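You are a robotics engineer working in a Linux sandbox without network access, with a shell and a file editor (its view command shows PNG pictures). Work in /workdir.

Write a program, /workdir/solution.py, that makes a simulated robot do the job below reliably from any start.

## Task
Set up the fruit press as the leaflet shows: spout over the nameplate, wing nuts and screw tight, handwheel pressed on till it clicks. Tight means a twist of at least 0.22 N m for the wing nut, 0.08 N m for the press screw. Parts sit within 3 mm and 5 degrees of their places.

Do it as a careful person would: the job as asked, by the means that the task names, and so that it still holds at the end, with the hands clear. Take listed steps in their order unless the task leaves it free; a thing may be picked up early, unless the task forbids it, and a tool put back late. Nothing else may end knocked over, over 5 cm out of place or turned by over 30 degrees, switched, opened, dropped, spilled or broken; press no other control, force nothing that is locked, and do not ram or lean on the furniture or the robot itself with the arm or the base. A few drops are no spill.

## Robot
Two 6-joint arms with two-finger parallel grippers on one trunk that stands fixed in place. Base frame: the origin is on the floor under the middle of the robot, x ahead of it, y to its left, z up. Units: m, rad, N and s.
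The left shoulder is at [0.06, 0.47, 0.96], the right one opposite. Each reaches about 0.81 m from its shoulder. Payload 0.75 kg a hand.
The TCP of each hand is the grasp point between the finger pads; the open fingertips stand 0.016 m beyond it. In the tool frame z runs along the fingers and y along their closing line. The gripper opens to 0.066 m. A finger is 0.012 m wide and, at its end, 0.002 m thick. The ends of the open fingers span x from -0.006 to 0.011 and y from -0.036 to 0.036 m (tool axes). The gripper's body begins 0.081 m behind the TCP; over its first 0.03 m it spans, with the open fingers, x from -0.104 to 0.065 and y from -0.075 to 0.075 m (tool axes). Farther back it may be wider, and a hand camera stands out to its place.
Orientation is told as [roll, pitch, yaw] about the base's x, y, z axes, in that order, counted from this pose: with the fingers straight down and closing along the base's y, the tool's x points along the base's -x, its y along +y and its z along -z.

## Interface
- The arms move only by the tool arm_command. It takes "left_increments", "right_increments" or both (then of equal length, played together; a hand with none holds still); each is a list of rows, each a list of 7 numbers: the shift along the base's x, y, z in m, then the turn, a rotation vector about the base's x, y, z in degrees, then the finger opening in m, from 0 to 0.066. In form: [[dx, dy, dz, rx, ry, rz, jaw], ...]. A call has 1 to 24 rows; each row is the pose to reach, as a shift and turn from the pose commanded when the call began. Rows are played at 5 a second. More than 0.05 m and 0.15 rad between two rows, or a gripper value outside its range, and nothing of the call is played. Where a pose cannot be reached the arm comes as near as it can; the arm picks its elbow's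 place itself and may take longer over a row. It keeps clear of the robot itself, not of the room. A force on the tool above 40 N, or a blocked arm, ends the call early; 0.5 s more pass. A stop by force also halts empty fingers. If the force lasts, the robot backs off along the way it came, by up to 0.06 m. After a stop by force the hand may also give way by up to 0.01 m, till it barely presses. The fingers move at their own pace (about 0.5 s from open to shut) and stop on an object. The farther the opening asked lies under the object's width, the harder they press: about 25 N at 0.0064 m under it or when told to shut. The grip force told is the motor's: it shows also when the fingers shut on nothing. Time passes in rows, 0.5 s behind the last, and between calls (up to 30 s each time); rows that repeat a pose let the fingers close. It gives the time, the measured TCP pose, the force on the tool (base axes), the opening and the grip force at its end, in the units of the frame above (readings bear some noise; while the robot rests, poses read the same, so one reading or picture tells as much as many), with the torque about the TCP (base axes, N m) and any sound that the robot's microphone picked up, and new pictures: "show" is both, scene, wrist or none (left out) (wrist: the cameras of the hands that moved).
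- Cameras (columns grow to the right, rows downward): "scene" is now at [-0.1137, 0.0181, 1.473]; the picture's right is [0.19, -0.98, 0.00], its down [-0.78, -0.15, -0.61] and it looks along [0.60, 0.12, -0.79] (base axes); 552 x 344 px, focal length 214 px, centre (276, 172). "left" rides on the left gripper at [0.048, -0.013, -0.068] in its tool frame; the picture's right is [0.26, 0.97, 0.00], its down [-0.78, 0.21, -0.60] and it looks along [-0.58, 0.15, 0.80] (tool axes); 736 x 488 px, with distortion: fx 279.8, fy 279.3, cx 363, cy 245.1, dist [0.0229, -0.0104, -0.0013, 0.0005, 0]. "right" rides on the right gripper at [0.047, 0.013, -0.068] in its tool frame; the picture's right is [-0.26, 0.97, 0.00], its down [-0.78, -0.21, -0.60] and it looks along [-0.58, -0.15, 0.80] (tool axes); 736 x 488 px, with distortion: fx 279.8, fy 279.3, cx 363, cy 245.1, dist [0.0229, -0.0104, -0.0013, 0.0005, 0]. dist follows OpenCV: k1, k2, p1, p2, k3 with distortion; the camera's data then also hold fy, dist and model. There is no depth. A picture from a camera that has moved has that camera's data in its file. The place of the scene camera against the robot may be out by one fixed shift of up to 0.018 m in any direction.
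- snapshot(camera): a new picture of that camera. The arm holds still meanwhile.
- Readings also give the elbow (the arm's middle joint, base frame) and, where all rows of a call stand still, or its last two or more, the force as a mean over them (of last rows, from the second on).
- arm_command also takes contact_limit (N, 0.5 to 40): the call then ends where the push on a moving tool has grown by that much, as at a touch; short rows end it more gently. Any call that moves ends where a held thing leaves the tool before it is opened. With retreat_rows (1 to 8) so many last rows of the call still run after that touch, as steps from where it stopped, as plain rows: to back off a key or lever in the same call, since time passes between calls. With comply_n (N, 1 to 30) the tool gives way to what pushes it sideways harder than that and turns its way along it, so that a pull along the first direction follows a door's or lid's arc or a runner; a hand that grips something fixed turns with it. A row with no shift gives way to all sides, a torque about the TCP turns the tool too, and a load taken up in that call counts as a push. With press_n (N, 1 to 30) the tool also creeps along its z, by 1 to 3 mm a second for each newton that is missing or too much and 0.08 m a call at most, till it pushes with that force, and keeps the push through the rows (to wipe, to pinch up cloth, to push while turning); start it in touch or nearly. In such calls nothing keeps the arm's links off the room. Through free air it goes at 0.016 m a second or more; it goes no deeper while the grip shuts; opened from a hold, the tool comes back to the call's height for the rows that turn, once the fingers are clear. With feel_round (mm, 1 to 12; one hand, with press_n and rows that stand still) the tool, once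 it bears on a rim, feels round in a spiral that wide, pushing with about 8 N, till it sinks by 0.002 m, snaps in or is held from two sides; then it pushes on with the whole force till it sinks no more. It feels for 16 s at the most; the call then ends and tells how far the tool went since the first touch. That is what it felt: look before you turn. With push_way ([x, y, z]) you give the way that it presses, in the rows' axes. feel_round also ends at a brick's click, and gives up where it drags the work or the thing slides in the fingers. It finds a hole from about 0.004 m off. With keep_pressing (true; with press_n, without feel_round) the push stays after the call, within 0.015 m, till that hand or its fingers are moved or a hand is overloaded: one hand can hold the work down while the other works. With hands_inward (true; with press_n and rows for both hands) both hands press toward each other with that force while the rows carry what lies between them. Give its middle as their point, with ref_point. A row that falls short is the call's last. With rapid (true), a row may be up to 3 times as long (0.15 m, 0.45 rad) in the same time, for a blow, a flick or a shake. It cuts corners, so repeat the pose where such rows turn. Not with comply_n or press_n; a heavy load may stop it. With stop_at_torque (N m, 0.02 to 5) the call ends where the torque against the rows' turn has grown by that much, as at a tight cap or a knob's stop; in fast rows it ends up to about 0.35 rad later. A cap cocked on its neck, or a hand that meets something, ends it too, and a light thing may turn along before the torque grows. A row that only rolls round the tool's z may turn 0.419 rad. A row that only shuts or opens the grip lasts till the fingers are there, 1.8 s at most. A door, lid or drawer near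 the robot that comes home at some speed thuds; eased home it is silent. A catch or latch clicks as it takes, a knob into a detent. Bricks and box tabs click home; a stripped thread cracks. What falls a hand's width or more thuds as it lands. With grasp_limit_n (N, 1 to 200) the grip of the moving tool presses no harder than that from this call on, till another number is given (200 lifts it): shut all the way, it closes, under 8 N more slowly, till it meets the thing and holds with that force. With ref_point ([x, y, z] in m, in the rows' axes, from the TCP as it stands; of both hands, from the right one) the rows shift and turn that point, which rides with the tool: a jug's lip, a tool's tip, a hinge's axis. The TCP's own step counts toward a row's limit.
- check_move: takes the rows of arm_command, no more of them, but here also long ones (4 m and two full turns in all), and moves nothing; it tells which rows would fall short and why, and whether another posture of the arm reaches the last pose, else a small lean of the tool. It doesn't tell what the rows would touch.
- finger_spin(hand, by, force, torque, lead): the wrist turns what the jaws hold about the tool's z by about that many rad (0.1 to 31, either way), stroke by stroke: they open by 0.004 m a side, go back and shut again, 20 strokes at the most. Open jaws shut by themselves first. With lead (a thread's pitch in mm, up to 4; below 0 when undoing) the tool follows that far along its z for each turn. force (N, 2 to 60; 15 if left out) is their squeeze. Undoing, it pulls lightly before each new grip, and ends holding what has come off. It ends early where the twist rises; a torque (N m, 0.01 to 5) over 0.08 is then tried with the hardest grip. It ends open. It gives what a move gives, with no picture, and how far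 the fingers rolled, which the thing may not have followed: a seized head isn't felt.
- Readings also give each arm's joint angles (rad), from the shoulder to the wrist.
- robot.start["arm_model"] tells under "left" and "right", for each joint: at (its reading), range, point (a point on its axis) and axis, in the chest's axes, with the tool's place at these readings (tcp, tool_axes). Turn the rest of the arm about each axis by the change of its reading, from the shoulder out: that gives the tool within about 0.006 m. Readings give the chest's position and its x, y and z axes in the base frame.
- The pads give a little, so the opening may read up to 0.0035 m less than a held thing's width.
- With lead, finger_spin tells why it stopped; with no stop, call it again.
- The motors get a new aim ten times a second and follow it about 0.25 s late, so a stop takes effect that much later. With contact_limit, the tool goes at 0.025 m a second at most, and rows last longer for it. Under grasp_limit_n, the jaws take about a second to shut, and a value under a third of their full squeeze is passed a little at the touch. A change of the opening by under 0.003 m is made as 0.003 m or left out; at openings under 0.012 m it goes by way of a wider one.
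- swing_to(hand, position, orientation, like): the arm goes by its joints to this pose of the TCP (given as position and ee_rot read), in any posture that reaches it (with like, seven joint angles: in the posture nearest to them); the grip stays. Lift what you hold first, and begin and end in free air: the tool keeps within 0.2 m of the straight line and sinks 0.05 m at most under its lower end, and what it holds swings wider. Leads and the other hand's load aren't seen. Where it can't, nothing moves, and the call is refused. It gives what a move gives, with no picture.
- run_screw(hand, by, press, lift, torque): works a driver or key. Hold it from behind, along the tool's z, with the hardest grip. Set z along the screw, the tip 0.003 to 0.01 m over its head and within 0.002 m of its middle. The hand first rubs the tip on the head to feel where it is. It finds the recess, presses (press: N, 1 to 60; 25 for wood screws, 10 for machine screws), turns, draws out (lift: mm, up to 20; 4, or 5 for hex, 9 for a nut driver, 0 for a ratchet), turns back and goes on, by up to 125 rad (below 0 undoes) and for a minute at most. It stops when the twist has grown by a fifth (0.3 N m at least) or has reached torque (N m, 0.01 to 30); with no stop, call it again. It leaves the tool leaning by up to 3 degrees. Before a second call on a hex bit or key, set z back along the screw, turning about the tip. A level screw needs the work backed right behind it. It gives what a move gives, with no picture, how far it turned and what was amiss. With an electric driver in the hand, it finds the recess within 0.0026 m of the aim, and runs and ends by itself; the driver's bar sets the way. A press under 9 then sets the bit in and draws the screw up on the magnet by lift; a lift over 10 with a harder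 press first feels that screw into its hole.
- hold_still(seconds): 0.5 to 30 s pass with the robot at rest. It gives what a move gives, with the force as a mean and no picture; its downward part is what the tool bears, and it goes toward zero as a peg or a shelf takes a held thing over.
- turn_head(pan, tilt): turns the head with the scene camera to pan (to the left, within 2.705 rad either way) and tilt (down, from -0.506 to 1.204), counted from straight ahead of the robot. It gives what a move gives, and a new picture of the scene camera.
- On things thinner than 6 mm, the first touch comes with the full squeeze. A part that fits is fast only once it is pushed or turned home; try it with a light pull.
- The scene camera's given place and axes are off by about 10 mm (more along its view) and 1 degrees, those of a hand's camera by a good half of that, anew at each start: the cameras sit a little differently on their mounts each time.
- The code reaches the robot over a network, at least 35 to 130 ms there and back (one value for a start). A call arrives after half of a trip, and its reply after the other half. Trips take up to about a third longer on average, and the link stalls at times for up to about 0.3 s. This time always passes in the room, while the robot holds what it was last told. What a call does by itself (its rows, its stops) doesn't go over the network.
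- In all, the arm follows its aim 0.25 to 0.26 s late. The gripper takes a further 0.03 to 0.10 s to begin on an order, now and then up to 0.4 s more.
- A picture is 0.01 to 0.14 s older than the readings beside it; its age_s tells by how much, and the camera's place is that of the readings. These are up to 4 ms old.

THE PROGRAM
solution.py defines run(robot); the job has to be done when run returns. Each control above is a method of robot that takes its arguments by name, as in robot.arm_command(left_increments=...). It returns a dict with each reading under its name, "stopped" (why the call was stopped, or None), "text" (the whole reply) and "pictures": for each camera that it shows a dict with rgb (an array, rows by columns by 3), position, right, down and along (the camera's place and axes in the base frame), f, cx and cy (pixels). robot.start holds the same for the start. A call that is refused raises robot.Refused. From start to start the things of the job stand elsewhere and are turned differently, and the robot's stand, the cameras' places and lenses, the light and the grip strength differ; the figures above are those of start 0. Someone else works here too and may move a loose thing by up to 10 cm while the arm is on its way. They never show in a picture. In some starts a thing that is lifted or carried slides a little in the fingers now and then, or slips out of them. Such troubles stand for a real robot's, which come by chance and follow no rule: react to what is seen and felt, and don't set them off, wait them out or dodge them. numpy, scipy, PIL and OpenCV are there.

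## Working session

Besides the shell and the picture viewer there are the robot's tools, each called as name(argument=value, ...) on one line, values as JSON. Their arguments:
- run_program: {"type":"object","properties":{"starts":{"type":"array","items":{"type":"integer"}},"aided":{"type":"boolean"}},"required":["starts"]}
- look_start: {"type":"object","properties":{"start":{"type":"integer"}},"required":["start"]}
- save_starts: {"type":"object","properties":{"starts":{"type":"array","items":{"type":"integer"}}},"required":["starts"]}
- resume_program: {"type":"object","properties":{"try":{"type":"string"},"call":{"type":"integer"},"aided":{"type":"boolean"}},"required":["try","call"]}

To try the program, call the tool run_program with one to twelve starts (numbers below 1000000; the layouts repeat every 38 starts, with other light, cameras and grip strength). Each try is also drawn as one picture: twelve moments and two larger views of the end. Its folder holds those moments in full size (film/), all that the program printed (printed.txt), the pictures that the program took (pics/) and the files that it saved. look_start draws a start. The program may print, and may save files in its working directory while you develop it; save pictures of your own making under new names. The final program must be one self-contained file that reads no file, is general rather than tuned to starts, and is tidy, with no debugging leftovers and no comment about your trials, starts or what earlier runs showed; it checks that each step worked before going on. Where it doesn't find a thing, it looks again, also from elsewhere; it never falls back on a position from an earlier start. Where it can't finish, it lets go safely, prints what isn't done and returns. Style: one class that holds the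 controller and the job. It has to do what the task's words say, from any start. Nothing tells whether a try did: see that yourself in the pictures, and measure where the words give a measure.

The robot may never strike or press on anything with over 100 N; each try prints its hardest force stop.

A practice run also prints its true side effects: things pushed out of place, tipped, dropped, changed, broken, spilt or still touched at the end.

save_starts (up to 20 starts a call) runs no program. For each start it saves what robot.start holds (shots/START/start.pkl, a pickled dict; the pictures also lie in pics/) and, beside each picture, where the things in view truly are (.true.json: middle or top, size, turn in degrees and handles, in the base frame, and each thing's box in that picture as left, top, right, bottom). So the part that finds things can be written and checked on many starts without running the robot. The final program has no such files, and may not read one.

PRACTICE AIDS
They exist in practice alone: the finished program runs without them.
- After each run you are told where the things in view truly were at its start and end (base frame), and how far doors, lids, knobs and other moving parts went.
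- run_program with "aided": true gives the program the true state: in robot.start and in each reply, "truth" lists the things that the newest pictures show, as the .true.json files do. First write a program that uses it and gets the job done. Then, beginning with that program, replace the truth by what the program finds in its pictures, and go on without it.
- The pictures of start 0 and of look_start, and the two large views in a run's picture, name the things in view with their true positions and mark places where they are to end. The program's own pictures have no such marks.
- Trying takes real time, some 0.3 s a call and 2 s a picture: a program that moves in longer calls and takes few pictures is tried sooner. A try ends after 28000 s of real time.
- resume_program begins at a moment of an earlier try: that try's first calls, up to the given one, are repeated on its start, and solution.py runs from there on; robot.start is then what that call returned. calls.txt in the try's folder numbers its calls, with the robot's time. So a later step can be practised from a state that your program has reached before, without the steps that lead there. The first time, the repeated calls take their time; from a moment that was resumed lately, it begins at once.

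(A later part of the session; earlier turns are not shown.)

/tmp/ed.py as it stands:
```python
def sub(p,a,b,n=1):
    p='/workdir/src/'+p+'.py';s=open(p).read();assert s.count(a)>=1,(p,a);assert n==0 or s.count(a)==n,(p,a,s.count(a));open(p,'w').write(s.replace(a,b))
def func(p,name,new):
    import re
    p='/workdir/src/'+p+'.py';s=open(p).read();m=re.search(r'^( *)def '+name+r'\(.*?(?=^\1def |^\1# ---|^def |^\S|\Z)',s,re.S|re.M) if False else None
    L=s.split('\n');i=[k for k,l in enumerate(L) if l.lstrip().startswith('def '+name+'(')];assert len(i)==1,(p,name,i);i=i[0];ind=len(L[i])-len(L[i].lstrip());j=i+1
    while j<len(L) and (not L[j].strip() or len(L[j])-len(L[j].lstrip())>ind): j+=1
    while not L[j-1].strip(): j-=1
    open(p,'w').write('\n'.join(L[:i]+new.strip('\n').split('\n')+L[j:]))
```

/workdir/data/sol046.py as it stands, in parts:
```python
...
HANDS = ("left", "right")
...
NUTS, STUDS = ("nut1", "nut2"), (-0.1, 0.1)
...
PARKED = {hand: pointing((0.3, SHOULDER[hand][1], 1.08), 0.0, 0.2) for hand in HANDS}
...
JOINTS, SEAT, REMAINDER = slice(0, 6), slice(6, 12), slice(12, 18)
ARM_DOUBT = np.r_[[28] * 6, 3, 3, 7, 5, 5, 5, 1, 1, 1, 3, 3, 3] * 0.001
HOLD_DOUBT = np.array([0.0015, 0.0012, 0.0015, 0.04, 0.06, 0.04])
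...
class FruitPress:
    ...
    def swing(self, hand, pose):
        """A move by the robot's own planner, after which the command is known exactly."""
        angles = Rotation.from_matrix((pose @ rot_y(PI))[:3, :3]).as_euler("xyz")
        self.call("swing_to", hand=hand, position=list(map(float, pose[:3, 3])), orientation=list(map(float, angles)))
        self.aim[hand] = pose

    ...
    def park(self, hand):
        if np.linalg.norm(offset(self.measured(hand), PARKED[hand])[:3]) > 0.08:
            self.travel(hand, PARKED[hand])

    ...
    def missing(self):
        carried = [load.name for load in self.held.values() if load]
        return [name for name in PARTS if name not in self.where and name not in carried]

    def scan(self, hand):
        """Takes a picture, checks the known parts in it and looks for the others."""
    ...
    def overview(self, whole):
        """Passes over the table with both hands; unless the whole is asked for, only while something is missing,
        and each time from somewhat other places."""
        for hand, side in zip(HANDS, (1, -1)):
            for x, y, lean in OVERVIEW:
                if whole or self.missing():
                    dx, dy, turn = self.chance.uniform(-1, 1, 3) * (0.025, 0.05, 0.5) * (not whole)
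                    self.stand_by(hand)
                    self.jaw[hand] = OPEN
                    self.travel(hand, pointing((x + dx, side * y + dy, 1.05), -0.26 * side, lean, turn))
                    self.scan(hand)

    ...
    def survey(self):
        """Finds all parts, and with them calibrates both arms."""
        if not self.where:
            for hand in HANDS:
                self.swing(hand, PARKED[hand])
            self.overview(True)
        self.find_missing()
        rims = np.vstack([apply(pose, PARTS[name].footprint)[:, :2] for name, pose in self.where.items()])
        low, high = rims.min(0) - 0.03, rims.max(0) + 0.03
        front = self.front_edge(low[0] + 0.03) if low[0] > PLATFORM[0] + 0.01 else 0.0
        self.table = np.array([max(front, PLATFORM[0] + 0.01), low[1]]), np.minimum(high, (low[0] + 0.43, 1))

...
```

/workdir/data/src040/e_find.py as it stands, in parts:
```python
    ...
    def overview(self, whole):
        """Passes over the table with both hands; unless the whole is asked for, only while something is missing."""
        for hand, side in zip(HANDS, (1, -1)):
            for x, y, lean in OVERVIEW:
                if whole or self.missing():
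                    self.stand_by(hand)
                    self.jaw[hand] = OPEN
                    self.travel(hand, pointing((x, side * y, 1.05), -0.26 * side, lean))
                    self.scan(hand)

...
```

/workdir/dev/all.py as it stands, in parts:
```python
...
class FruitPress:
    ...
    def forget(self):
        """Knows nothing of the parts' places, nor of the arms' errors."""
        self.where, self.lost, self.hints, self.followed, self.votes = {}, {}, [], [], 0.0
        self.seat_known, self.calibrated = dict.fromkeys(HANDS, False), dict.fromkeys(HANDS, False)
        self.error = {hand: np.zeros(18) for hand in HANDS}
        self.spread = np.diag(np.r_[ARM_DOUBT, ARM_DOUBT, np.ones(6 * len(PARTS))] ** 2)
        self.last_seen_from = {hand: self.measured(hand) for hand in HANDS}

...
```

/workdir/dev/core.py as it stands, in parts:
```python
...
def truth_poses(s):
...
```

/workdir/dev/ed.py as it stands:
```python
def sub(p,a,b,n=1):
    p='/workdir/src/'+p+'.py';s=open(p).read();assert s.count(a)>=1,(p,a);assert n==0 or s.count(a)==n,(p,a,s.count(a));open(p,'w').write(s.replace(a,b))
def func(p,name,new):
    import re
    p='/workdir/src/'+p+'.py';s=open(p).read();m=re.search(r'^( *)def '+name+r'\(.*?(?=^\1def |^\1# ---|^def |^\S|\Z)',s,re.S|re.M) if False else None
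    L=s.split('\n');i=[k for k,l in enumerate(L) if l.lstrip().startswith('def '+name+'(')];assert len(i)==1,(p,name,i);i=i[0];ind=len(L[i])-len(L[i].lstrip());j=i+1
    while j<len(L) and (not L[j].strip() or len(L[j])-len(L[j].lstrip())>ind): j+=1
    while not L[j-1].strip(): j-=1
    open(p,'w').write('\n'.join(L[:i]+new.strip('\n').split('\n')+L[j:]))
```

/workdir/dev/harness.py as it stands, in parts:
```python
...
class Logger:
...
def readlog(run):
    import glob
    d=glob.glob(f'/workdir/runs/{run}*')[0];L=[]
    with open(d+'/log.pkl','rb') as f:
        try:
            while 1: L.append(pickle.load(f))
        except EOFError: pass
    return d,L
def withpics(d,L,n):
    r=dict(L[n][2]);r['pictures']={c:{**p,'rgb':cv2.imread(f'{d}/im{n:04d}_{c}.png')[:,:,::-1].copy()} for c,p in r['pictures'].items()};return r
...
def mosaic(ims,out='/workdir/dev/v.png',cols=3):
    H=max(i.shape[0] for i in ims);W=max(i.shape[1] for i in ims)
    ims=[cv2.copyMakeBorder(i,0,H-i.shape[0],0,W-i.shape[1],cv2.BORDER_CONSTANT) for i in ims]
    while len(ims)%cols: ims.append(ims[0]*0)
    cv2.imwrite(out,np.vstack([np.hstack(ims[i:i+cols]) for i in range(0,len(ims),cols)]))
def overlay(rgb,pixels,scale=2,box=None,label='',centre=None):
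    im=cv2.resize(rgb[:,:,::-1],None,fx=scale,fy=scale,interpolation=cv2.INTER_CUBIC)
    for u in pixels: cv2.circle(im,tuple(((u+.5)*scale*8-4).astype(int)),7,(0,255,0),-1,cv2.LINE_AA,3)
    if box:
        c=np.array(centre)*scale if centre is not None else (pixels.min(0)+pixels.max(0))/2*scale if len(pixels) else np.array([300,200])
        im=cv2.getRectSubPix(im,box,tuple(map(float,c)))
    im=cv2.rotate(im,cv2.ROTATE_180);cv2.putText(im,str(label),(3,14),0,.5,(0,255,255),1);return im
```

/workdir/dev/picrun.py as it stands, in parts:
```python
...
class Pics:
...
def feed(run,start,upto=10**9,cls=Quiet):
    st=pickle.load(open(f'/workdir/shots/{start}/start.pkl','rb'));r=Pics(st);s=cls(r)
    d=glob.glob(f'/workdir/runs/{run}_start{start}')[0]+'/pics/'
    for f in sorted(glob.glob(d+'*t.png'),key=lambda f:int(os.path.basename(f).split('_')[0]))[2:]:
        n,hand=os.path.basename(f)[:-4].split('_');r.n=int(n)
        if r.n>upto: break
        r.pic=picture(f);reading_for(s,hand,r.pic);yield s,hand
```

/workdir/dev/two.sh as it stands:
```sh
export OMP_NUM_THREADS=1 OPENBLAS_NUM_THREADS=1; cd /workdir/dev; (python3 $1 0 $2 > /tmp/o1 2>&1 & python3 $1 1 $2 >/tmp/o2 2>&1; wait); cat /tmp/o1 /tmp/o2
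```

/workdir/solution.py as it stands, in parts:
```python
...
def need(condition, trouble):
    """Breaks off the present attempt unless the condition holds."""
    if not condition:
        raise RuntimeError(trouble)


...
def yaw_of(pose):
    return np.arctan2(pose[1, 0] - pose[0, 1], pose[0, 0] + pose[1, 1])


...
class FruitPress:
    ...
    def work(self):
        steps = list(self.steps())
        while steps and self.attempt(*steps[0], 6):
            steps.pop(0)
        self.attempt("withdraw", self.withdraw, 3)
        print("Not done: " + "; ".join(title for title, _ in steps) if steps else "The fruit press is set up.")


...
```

```bash
cd /workdir/dev; python3 - <<'E'
from ed import *
sub('d_const','ARM_DOUBT = np.r_[[28] * 6, 3,','ARM_DOUBT = np.r_[22, 16, 16, 45, 30, 36, 3,')
sub('d_const','''ARM_DOUBT = np.r_[22, 16, 16, 45, 30, 36, 3, 3, 7, 5, 5, 5, 1, 1, 1, 3, 3, 3] * 0.001''','''ARM_DOUBT = np.array([22, 16, 16, 45, 30, 36, 3, 3, 7, 6, 6, 6, 1, 1, 1, 3, 3, 3]) * 0.001''')
sub('e_find','''        """Passes over the table with both hands; unless the whole is asked for, only while something is missing,
        and each time from somewhat other places."""''','''        """Passes over the table with both hands; unless the whole is asked for, only while something is missing.
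        After the first pass it looks from somewhat other places each time."""''')
sub('e_find','(0.025, 0.05, 0.5) * (not whole)','(0.025, 0.05, 0.5) * (not whole or self.surveys > 1)')
sub('e_find','''        """Finds all parts, and with them calibrates both arms."""
        if not self.where:
            for hand in HANDS:
                self.swing(hand, PARKED[hand])
''','''        """Finds all parts, and with them calibrates both arms; every other time it begins afresh."""
        self.surveys += 1
        if self.surveys % 2:
            for hand in HANDS:
                if self.where:
                    self.park(hand)
                self.swing(hand, PARKED[hand])
            self.forget()
''')
E
cat > t55.py <<'E'
"offline survey on the first pass of stored runs: what is found, and how far off"
from picrun import *
import importlib.util
part_=int(sys.argv[1]);OLD=len(sys.argv)>2 and sys.argv[2]=='old'
if OLD:
    spec=importlib.util.spec_from_file_location('old','/workdir/data/sol046.py');old=importlib.util.module_from_spec(spec);spec.loader.exec_module(old);cls=old.FruitPress
else:
    class cls(Quiet): verbose=False
def logged(d):
    run=os.path.basename(d);d,L=readlog(run);r=Pics(withpics(d,L,0));s=cls(r);k=0;prev=''
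    for n,(name,kw,rep) in enumerate(L[:260]):
        if 'left_position' in rep: s.reading=rep
        if name=='snapshot' and prev!='snapshot':
            hand=kw['camera'];m=n;tot=0.
            while L[m][0]=='snapshot': p=withpics(d,L,m)['pictures'][hand];tot=tot+p['rgb'].astype(np.float32);m+=1
            r.pic={**p,'rgb':tot*(1 if tot.mean()>80 or m==n+1 else 1.001*80/tot.mean())};r.n=n;yield s,hand
        prev=name
jobs={}
for d in sorted(glob.glob('/workdir/runs/0[34]*')):
    s0=int(d.split('start')[1]);run=os.path.basename(d)[:3]
    if os.path.exists(d+'/state_partsf.pkl'): jobs[s0]=('log',d)
    elif run in('044','046') and os.path.exists(f'/workdir/shots/{s0}'): jobs[s0]=('pic',run)
for s0,(kind,d) in sorted(jobs.items())[part_::2]:
    k=0;t=time.time();last=None
    for s,hand in (logged(d) if kind=='log' else feed(d,s0,cls=cls)):
        key=tuple(np.round(s.reading[hand+'_position'],3))
        if key==last: continue
        last=key;s.scan(hand);k+=1
        if k==12: break
    T=truth_poses(s0);err={}
    for n,p in s.where.items():
        err[n]=min(np.hypot(*(p[:2,3]-T[m][:2,3])) for m in (NUTS if n in NUTS else [n]))*1e3
    print(s0,kind,'missing',s.missing(),'median %.1f'%np.median(list(err.values())),{n:round(e) for n,e in err.items() if e>14},round(time.time()-t),flush=True)
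E
(sh two.sh t55.py new > /tmp/new.txt; sh two.sh t55.py old > /tmp/old.txt) ; cat /tmp/new.txt | head -100
```

```text
Still running in the background as job /tmp/bash_jobs.1000/34afe65e8bca (pid 18353).
```

View /workdir/runs/046_start1014/film.png

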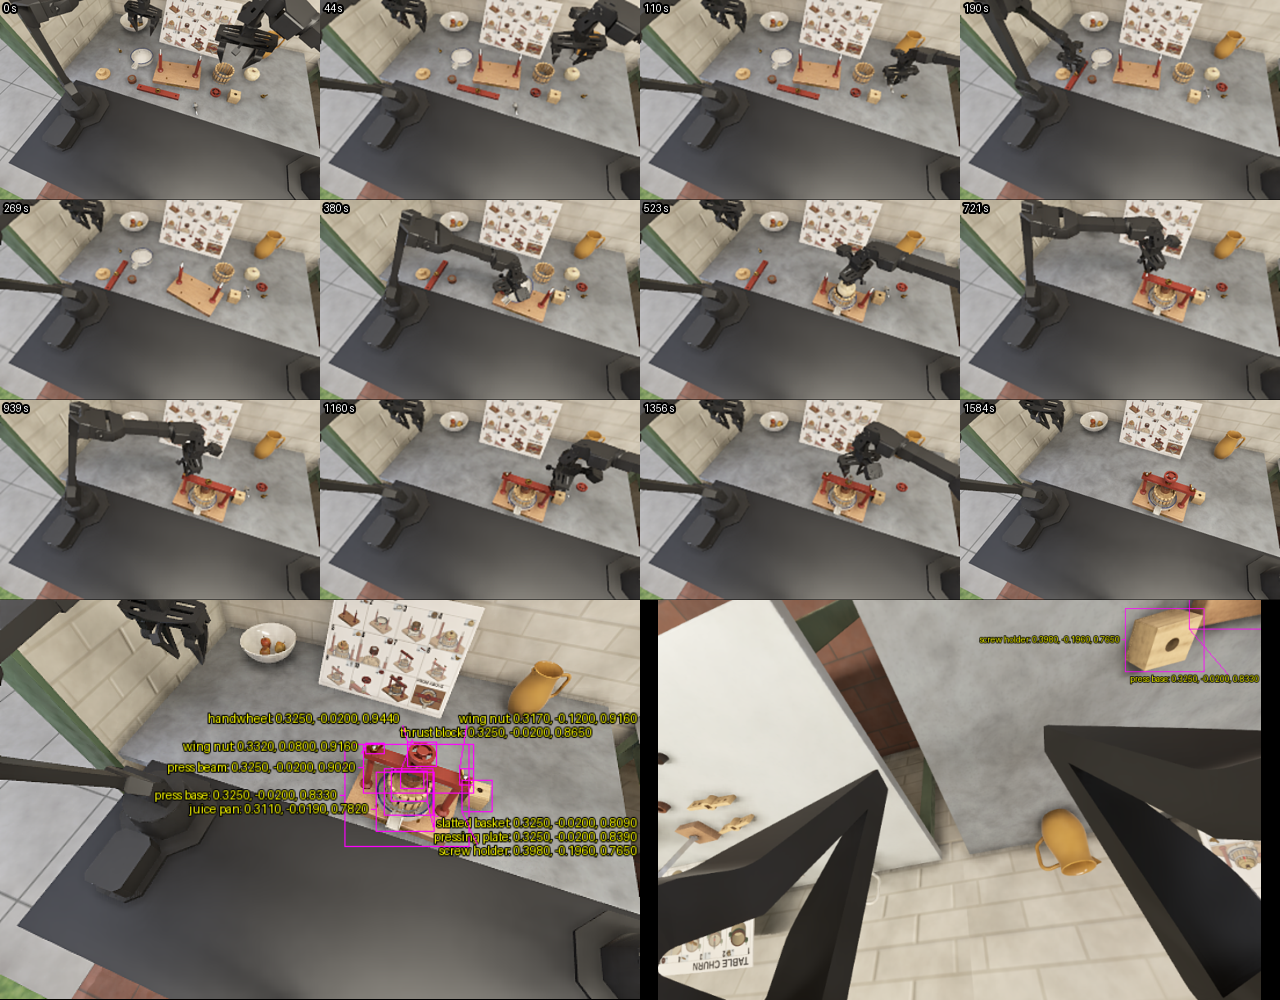

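```bash
cd /workdir; cat src/f_tow.py; cat runs/046_start1014/printed.txt; grep -v "arm_command$\|snapshot$" runs/046_start1014/calls.txt | head
```

```text
    # ------------------------------------------------------------ drawing the base within reach

    def span(self, point, hands=HANDS):
        return min(np.hypot(*(point - SHOULDER[hand])[:2]) for hand in hands)

    def nearest(self, point):
        return min(HANDS, key=lambda hand: self.span(point, [hand]))

    def out_of_reach(self, base):
        """By how much the worst of the studs and the middle is too far for an upright hand."""
        return max(self.span(apply(base, [side, 0, 0])) for side in (-0.1, 0.0, 0.1)) - UPRIGHT_REACH

    def jut(self, base):
        """By how much the base's corners jut out over the table's front edge."""
        return self.table[0][0] - base[0, 3] + np.abs(base[0, :2]) @ (0.129, 0.079)

    def overhang(self, base):
        """By how much the base stands too far to the front: for the robot's platform, or to rest firmly on the table."""
        front = self.table[0][0]
        return max(self.jut(base) + PLATFORM[0] + 0.015 - front, front - base[0, 3] + max(0.06, 0.085 * abs(base[0, 0])))

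    def next_pull(self, base, goal):
        """The post that has the farther way to go, and the next stretch of that way."""
        ways = {side: apply(goal, [side, 0, 0]) - apply(base, [side, 0, 0]) for side in (-0.1, 0.1)}
        side = max(ways, key=lambda key: (self.span(apply(base, [key, 0, 0])) < 0.73, np.linalg.norm(ways[key])))
        return side, ways[side] * [1, 1, 0] * min(1, 0.07 / (np.linalg.norm(ways[side]) + 1e-9))

    def towed(self, base, side, way):
        """The poses that the base passes as one post is drawn along a way."""
        poses, count = [base], int(np.linalg.norm(way) / 0.02) + 1
        for _ in range(count):
            turn = side * (poses[-1][:3, 1] @ way) / count / (0.12**2 + side**2)
            poses.append(at(*way / count) @ poses[-1] @ at(side, yaw=turn) @ at(-side))
        return poses[1:]

    def tow_way(self, goal):
        """The poses that the base passes on its way to a goal."""
        poses = [self.where["base"]]
        while len(poses) < 80 and np.linalg.norm(self.next_pull(poses[-1], goal)[1]) > 0.008:
            poses += self.towed(poses[-1], *self.next_pull(poses[-1], goal))
        return poses

    def in_way(self, poses):
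        """The things that the base would come near in passing these poses."""
        backs, names = np.array([inverse(pose)[:2] for pose in poses]), []
        for name in [name for name in self.where if name != "base"]:
            rim = backs[..., :3] @ apply(self.where[name], PARTS[name].footprint).T + backs[..., 3:]
            gaps = np.linalg.norm(np.maximum(np.abs(rim) - [[0.129], [0.079]], 0), axis=1).min(1)
            if gaps.min() < min(0.015, gaps[0] - 0.003):
                names.append(name)
        return names

    def boxed_in(self, goal):
        """The things that could hardly be taken any more from beside a press at the goal."""
        names = []
        for name in ORDER:
            if np.linalg.norm(offset(goal, self.where[name])[:2]) < 0.32:
                poses, every = self.alike(name, self.where[name]), choices(name)
                later = np.vstack([self.obstacles("base", *ORDER[:ORDER.index(name) + 1]), self.press_before(name, goal)])
                before, after = (min([np.inf] + [hold.cost for hold in self.holds(name, poses, 0.03, points, every, True).values()])
                                 for points in (self.obstacles(name), later))
                if after > max(before + 1, 2.5):
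                    names.append(name)
        return names

    def rehearse(self, goal):
        """How hard the carries would be with the base at a goal, worked out on a copy of what is known."""
        plan, costs = copy.copy(self), []
        plan.where, plan.fitted = dict(self.where), []
        for base in (self.where["base"], goal):
            plan.where["base"] = base
            for name in dict.fromkeys(plan.boxed_in(goal) + plan.in_way(plan.tow_way(goal))):
                carry = plan.plan_carry(name, [], plan.tow_way(goal))
                if carry.cost < np.inf:
                    plan.where[name] = carry.goal
                    costs.append(carry.cost)
            if plan.in_way(plan.tow_way(goal)):
                return np.inf
        for name in ORDER:
            if name == NUTS[0]:
                plan.share_studs()
            costs.append(min(plan.plan_carry(name, plan.goals(name)).cost, 50))
            plan.where[name] = plan.place_of(name)
            plan.fitted.append(name)
        self.log('REHEARSE', mm(offset(self.where['base'], goal))[[0, 1, 5]], np.round(costs, 1))
        return np.maximum(np.array(costs) - 2, 0).sum()

    def tow_goals(self):
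        """Places for the base within reach, with the work of getting it there; the easiest first."""
        base, options = self.where["base"], []
        grid = itertools.product(np.arange(0.28, 0.56, 0.01), np.arange(-0.2, 0.26, 0.015), np.arange(-10, 11) * PI / 18)
        for goal in [base] + [at(x, y, TABLE, yaw_of(base) + yaw) for x, y, yaw in grid]:
            if self.overhang(goal) < 0.01 * (goal is base) and self.out_of_reach(goal) < -0.008:
                ways = [np.linalg.norm(apply(goal, [side, 0, 0]) - apply(base, [side, 0, 0])) for side in STUDS]
                lopsided = max(self.span(goal[:3, 3], [hand]) - span for hand, span in zip(HANDS, (0.62, 0.58)))
                cost = 0.5 * sum(ways) + 0.1 * (goal is not base) + 0.1 * goal[0, 0] ** 2
                cost += np.maximum([lopsided, self.jut(goal), self.out_of_reach(goal) + 0.025], 0) @ (6, 1, 6)
                options.append(Record(cost=cost, goal=goal, checked=False))
        queue = [(option.cost, k) for k, option in enumerate(options)]
        heapq.heapify(queue)
        while queue:
            cost, k = heapq.heappop(queue)
            if options[k].checked:
                yield cost, options[k].goal
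                continue
            poses, options[k].checked = self.tow_way(options[k].goal), True
            if np.linalg.norm(offset(poses[-1], options[k].goal)[:2]) < 0.01 and max(map(self.overhang, poses)) < 0.012:
                names = self.in_way(poses)
                if "holder" not in names:
                    heapq.heappush(queue, (cost + 0.15 * (len(names) + ("pan" in names)), k))

    def plan_tow(self):
        """The place for the base that takes the least work, now and later."""
        best, tried = Record(cost=np.inf), []
        for cost, goal in self.tow_goals():
            if cost + 0.25 > best.cost or len(tried) >= (6 if best.cost < 2 else 20):
                break
            if all((np.abs(offset(goal, other)) > (0.03, 0.04, 1, 1, 1, 0.25)).any() for other in tried):
                tried.append(goal)
                best = min(best, Record(cost=cost + 0.05 * self.rehearse(goal), goal=goal), key=lambda option: option.cost)
        need(best.cost < np.inf, "there is no place within reach for the base")
        return best.goal

    def plan_pull(self, side, way):
        """The hand and the tool pose that hold a post best over a stretch."""
        base, options = self.where["base"], []
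        cloud = PARTS["base"].shape.cloud
        cloud = cloud[(np.hypot(cloud[:, 0] - side, cloud[:, 1]) > 0.01) | (cloud[:, 2] > 0.13)]
        loose, end = self.obstacles("base"), self.towed(base, side, way)[-1]
        for hand, height, turn, lean in itertools.product(HANDS, (0.075, 0.1), np.arange(-3, 4) * 0.35, (0.85, 1.0, 1.15, 1.3)):
            spot = apply(base, [side, 0, height])
            pose = pointing(spot, self.bearing(hand, spot) + turn, lean) @ at(-0.002, 0, 0.01)
            stations = (pose @ at(z=-0.06), pose, at(*way) @ pose)
            cost = max(self.strain(hand, station, 0.0) for station in stations) + 0.3 * abs(turn) + 10 * height
            options.append((cost, hand, stations))
        for cost, hand, stations in sorted(options, key=lambda option: option[0]):
            if cost < np.inf and all(
                    min(self.clearance(station, 0.05, np.vstack([loose, apply(place, cloud)])), self.headroom(station, 0.05)) > 0.008
                    for station, place in zip(stations, (base, base, end))):
                return hand, inverse(base) @ stations[1]
        return None, None

    def drag(self, hand, way):
        """Draws what the hand holds along the table, leading the soft arm a little more with each move."""
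        goal = at(*way) @ self.tool(hand)
        for _ in range(14):
            miss, now = offset(self.tool(hand), goal), self.measured(hand)
            left = miss[:3] @ unit(way)
            if left < 0.006 or self.width(hand) < 0.01 or np.linalg.norm(self.force(hand)) > 32:
                break
            miss[:3] -= unit(way) * max(left - 0.02, 0)
            lead = backward(hand, moved(now, miss)) - backward(hand, now)
            self.push(hand, offset(self.aim[hand], forward(hand, backward(hand, self.aim[hand]) + lead)))
        self.relax(hand)

    def pull(self, side, way):
        """Takes the base by a post, draws that along a way, and sees where the base has got to."""
        hand, grip = self.plan_pull(side, way)
        need(hand, "there is no way to hold a post of the base")
        self.stand_by(hand)
        self.jaw[hand] = 0.05
        self.travel(hand, self.where["base"] @ grip @ at(z=-0.06))
        view = self.picture(hand)
        need(self.sight(hand, view, "base").good, "the base is not where it was")
        self.check_neighbours(hand, view, "base")
        self.settle(hand, self.where["base"] @ grip @ at(z=-0.04), 2 * FAIR, 1)
        self.settle(hand, self.where["base"] @ grip, 2 * FAIR, 2)
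        self.set_jaw(hand, 0.0)
        start = self.tool(hand)
        self.drag(hand, way)
        drawn = offset(start, self.tool(hand))[:3] * [1, 1, 0]
        self.log('PULLED', hand, side, way, drawn, self.width(hand))
        poses = self.towed(self.where["base"], side, drawn)[::-1] + [self.where["base"]]
        self.set_jaw(hand, 0.05)
        self.nudge(hand, offset(self.tool(hand), self.tool(hand) @ at(z=-0.06)))
        need(self.sight_among(hand, self.picture(hand), "base", poses, [0.008, 0.01, 0.0005, 0.002, 0.002, 0.08]),
             "the base is not where it should have got to")

    def clear_for(self, goal):
        """Lays aside what a press at the goal would box in, as far as that can be reached."""
        for name in self.boxed_in(goal):
            poses = self.tow_way(goal)
            if self.plan_carry(name, [], poses).cost < np.inf:
                self.fetch(name, [], poses)

    def tow(self):
        """Clears the way and draws the empty base to where upright hands reach all of it."""
        self.find_missing()
        goal = self.plan_tow()
        self.log('TOW', mm(offset(self.where['base'], goal)))
        self.clear_for(goal)
        for _ in range(25):
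            self.find_missing()
            side, way = self.next_pull(self.where["base"], goal)
            if self.out_of_reach(self.where["base"]) < 0 and np.linalg.norm(way) < 0.02:
                return self.clear_for(self.where["base"])
            poses = self.tow_way(goal)
            for name in self.in_way(poses)[:1]:
                need(name != "holder", "the holder stands in the base's way")
                self.fetch(name, [], poses)
                break
            else:
                self.pull(side, way)
        need(False, "the base does not get within reach")

put on the pan: the press is not where it was
put on the pan: the pan is not held as it should be
The fruit press is set up.
1 1.5 s swing_to
2 3.5 s swing_to
```

```bash
cd /workdir/dev; ls ../runs/046_start1014/film; python3 - <<'E'
from harness import *
import glob
fs=sorted(glob.glob('/workdir/runs/046_start1014/film/*'))[:8]
ims=[]
for f in fs:
    im=cv2.imread(f);H,W=im.shape[:2];c=im[int(.22*H):int(.65*H),int(.45*W):int(.88*W)];c=cv2.resize(c,(400,250),interpolation=cv2.INTER_CUBIC);cv2.putText(c,f.split('/')[-1],(3,14),0,.5,(0,255,255),1);ims.append(c)
mosaic(ims,cols=3)
E
cat /tmp/o1 /tmp/o2 | wc -l
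```

```text
00_0s.png
01_44s.png
02_110s.png
03_190s.png
04_269s.png
05_380s.png
06_523s.png
07_721s.png
08_939s.png
09_1160s.png
10_1356s.png
11_1584s.png
56
```

View /workdir/dev/v.png

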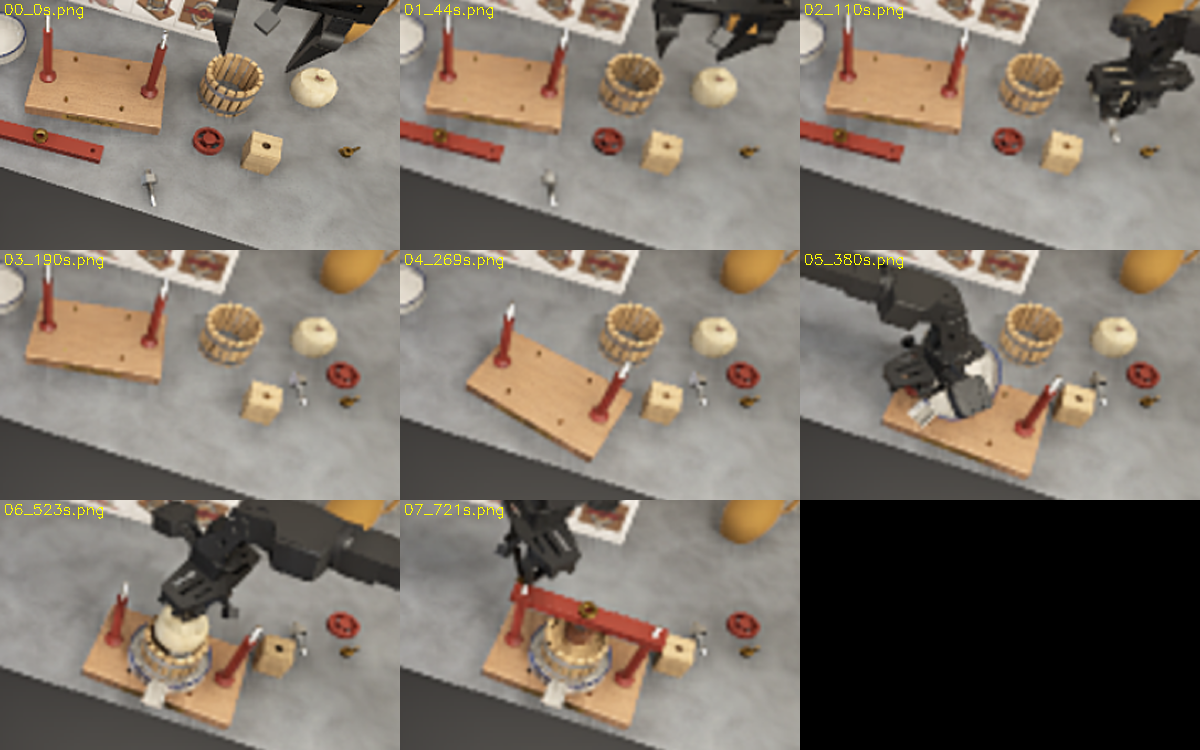

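```bash
cd /workdir/dev; cat /tmp/new.txt | cut -c1-150 | grep -v "missing \[\] median [0-9.]* {}" ; echo; grep -c "missing \[\]" /tmp/new.txt /tmp/old.txt; wc -l /tmp/new.txt /tmp/old.txt; for f in new old; do awk '{for(i=1;i<NF;i++) if($i=="median") {s+=$(i+1);n++}} END{print s/n}' /tmp/$f.txt; grep -o "'[a-z0-9]*': [0-9]*" /tmp/$f.txt | wc -l; done; awk '$2>=255 && $2<=385 && $4=="snapshot"' ../runs/046_start1014/calls.txt | tr '\n' ';'
```

```text
Traceback (most recent call last):
  File "/workdir/dev/t55.py", line 32, in <module>
    err[n]=min(np.hypot(*(p[:2,3]-T[m][:2,3])) for m in (NUTS if n in NUTS else [n]))*1e3
           ~~~^^^^^^^^^^^^^^^^^^^^^^^^^^^^^^^^^^^^^^^^^^^^^^^^^^^^^^^^^^^^^^^^^^^^^^^
  File "/workdir/dev/t55.py", line 32, in <genexpr>
    err[n]=min(np.hypot(*(p[:2,3]-T[m][:2,3])) for m in (NUTS if n in NUTS else [n]))*1e3
                                  ~^^^
KeyError: 'nut2'
115 log missing ['basket'] median 2.3 {} 15
202 log missing ['nut2'] median 4.6 {} 13
Traceback (most recent call last):
  File "/workdir/dev/t55.py", line 32, in <module>
    err[n]=min(np.hypot(*(p[:2,3]-T[m][:2,3])) for m in (NUTS if n in NUTS else [n]))*1e3
           ~~~^^^^^^^^^^^^^^^^^^^^^^^^^^^^^^^^^^^^^^^^^^^^^^^^^^^^^^^^^^^^^^^^^^^^^^^
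  File "/workdir/dev/t55.py", line 32, in <genexpr>
    err[n]=min(np.hypot(*(p[:2,3]-T[m][:2,3])) for m in (NUTS if n in NUTS else [n]))*1e3
                                  ~^^^
KeyError: 'nut2'

/tmp/new.txt:38
/tmp/old.txt:38
  56 /tmp/new.txt
  56 /tmp/old.txt
 112 total
5.4425
0
5.4975
0
155 262.1 s snapshot;159 274.0 s snapshot;161 276.5 s snapshot;163 278.9 s snapshot;166 289.0 s snapshot;168 292.7 s snapshot;170 295.2 s snapshot;173 305.5 s snapshot;175 307.1 s snapshot;184 315.8 s snapshot;187 324.8 s snapshot;191 328.5 s snapshot;194 335.6 s snapshot;208 349.6 s snapshot;210 354.0 s snapshot;212 360.6 s snapshot;214 362.2 s snapshot;224 371.8 s snapshot;226 380.3 s snapshot;230 384.2 s snapshot;
```

```bash
cd /workdir/dev; sed -i 's/for m in (NUTS if n in NUTS else \[n\]))\*1e3/if m in T else .099 for m in (NUTS if n in NUTS else [n]))*1e3/' t55.py; (sh two.sh t55.py new > /tmp/new.txt; sh two.sh t55.py old > /tmp/old.txt) > /dev/null 2>&1 &
python3 - <<'E'
from harness import *
import glob
fs=sorted(glob.glob('/workdir/runs/046_start1014/pics/*t.png'),key=lambda f:int(f.split('/')[-1].split('_')[0]))
print([f.split('/')[-1][:-4] for f in fs][20:70])
E
```

```text
['071_right', '073_right', '082_right', '084_right', '097_right', '101_left', '103_left', '110_left', '114_left', '126_left', '130_left', '144_left', '146_left', '161_left', '167_right', '180_right', '185_left', '187_left', '189_left', '193_right', '195_right', '197_right', '201_left', '203_left', '212_left', '216_left', '220_left', '223_left', '238_left', '240_left', '243_left', '245_left', '255_left', '258_left', '262_left', '264_left', '277_left', '279_left', '281_left', '283_left', '292_left', '295_left', '300_left', '311_left', '320_left', '323_right', '325_right', '335_right', '337_right',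 '341_right']
```

```bash
cd /workdir/dev; python3 - <<'E'
from harness import *
d='/workdir/runs/046_start1014/pics/'
ims=[]
for n in '167_right 180_right 185_left 189_left 193_right 197_right 201_left 212_left 216_left 220_left 223_left 238_left'.split():
    im=cv2.imread(d+n+'.png')[:,:,::-1].astype(np.float32);im=np.clip(im*100/im.mean(),0,255).astype(np.uint8);ims.append(overlay(im,[],.5,None,n))
mosaic(ims,cols=4)
E
```

```text
(no output)
```

View /workdir/dev/v.png

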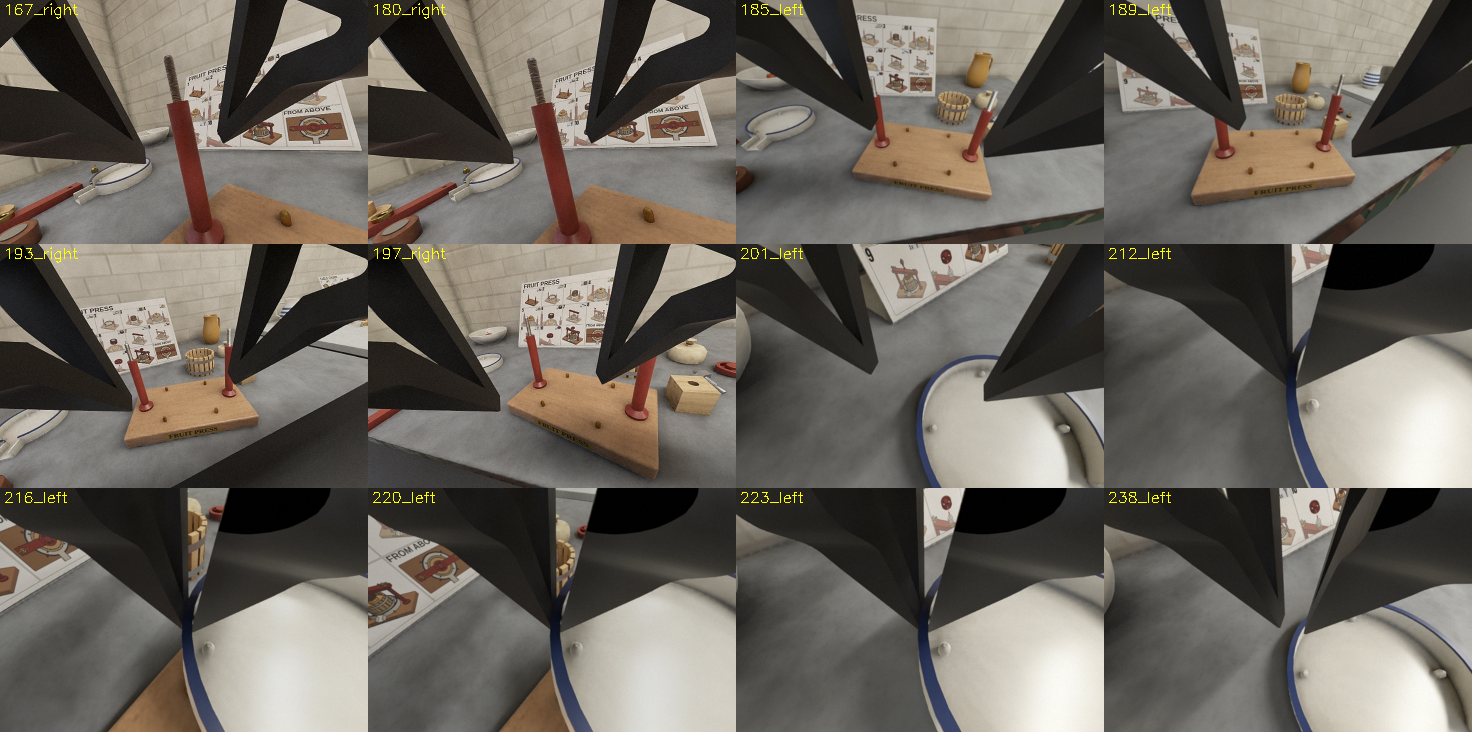

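```bash
sleep 200; pgrep -f t55.py; for f in new old; do echo $f; wc -l < /tmp/$f.txt; awk '{for(i=1;i<NF;i++) if($i=="median") {s+=$(i+1);n++}} END{print s/n}' /tmp/$f.txt; grep -v "missing \[\] median [0-9.]* {}" /tmp/$f.txt | cut -c1-170; done
```

```text
18636
18637
18638
18639
new
100
4.945
253 log missing [] median 6.4 {'nut2': 99} 14
257 log missing ['nut2'] median 3.3 {} 12
265 log missing ['screw'] median 4.3 {} 17
283 log missing ['nut2'] median 3.8 {} 12
1012 pic missing ['nut2'] median 2.6 {} 13
1014 pic missing ['nut2'] median 1.5 {} 12
1018 pic missing ['screw'] median 3.4 {} 12
1022 pic missing ['nut2'] median 2.2 {} 8
115 log missing ['basket'] median 2.3 {} 14
202 log missing ['nut2'] median 4.6 {} 14
254 log missing [] median 1.3 {'nut1': 99} 12
258 log missing [] median 3.6 {'screw': 14} 14
329 log missing [] median 6.8 {'nut2': 99} 16
1005 pic missing ['screw'] median 3.5 {} 14
1013 pic missing [] median 6.4 {'nut2': 99} 13
old
0
awk: cmd. line:1: fatal: division by zero attempted
```

```bash
pkill -f t55.py; cd /workdir; cat > dev/stub3.py <<'E'
import sys; sys.path.insert(0,'/workdir/dev')
from core import *
class Survey(Dev):
    def find_missing(s):
        super().find_missing()
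        need(not (s.forced and s.surveys<3),'forced')
    def steps(s):
        yield "find the parts", s.survey
        yield "find the nameplate", s.face_base
    def withdraw(s):
        super().withdraw()
        print('surveys',s.surveys,'base',s.where['base'][:2,3].round(3),np.degrees(yaw_of(s.where['base'])).round(),{n:p[:2,3].round(3).tolist() for n,p in s.where.items() if n in ('nut1','nut2','bag')})
def run(robot):
    s=Survey(Logger(robot));s.forced=int(robot.start['left_position'][0]*1e4)%4==0;s.work()
E
cp dev/stub3.py solution.py
```

```text
(no output)
```

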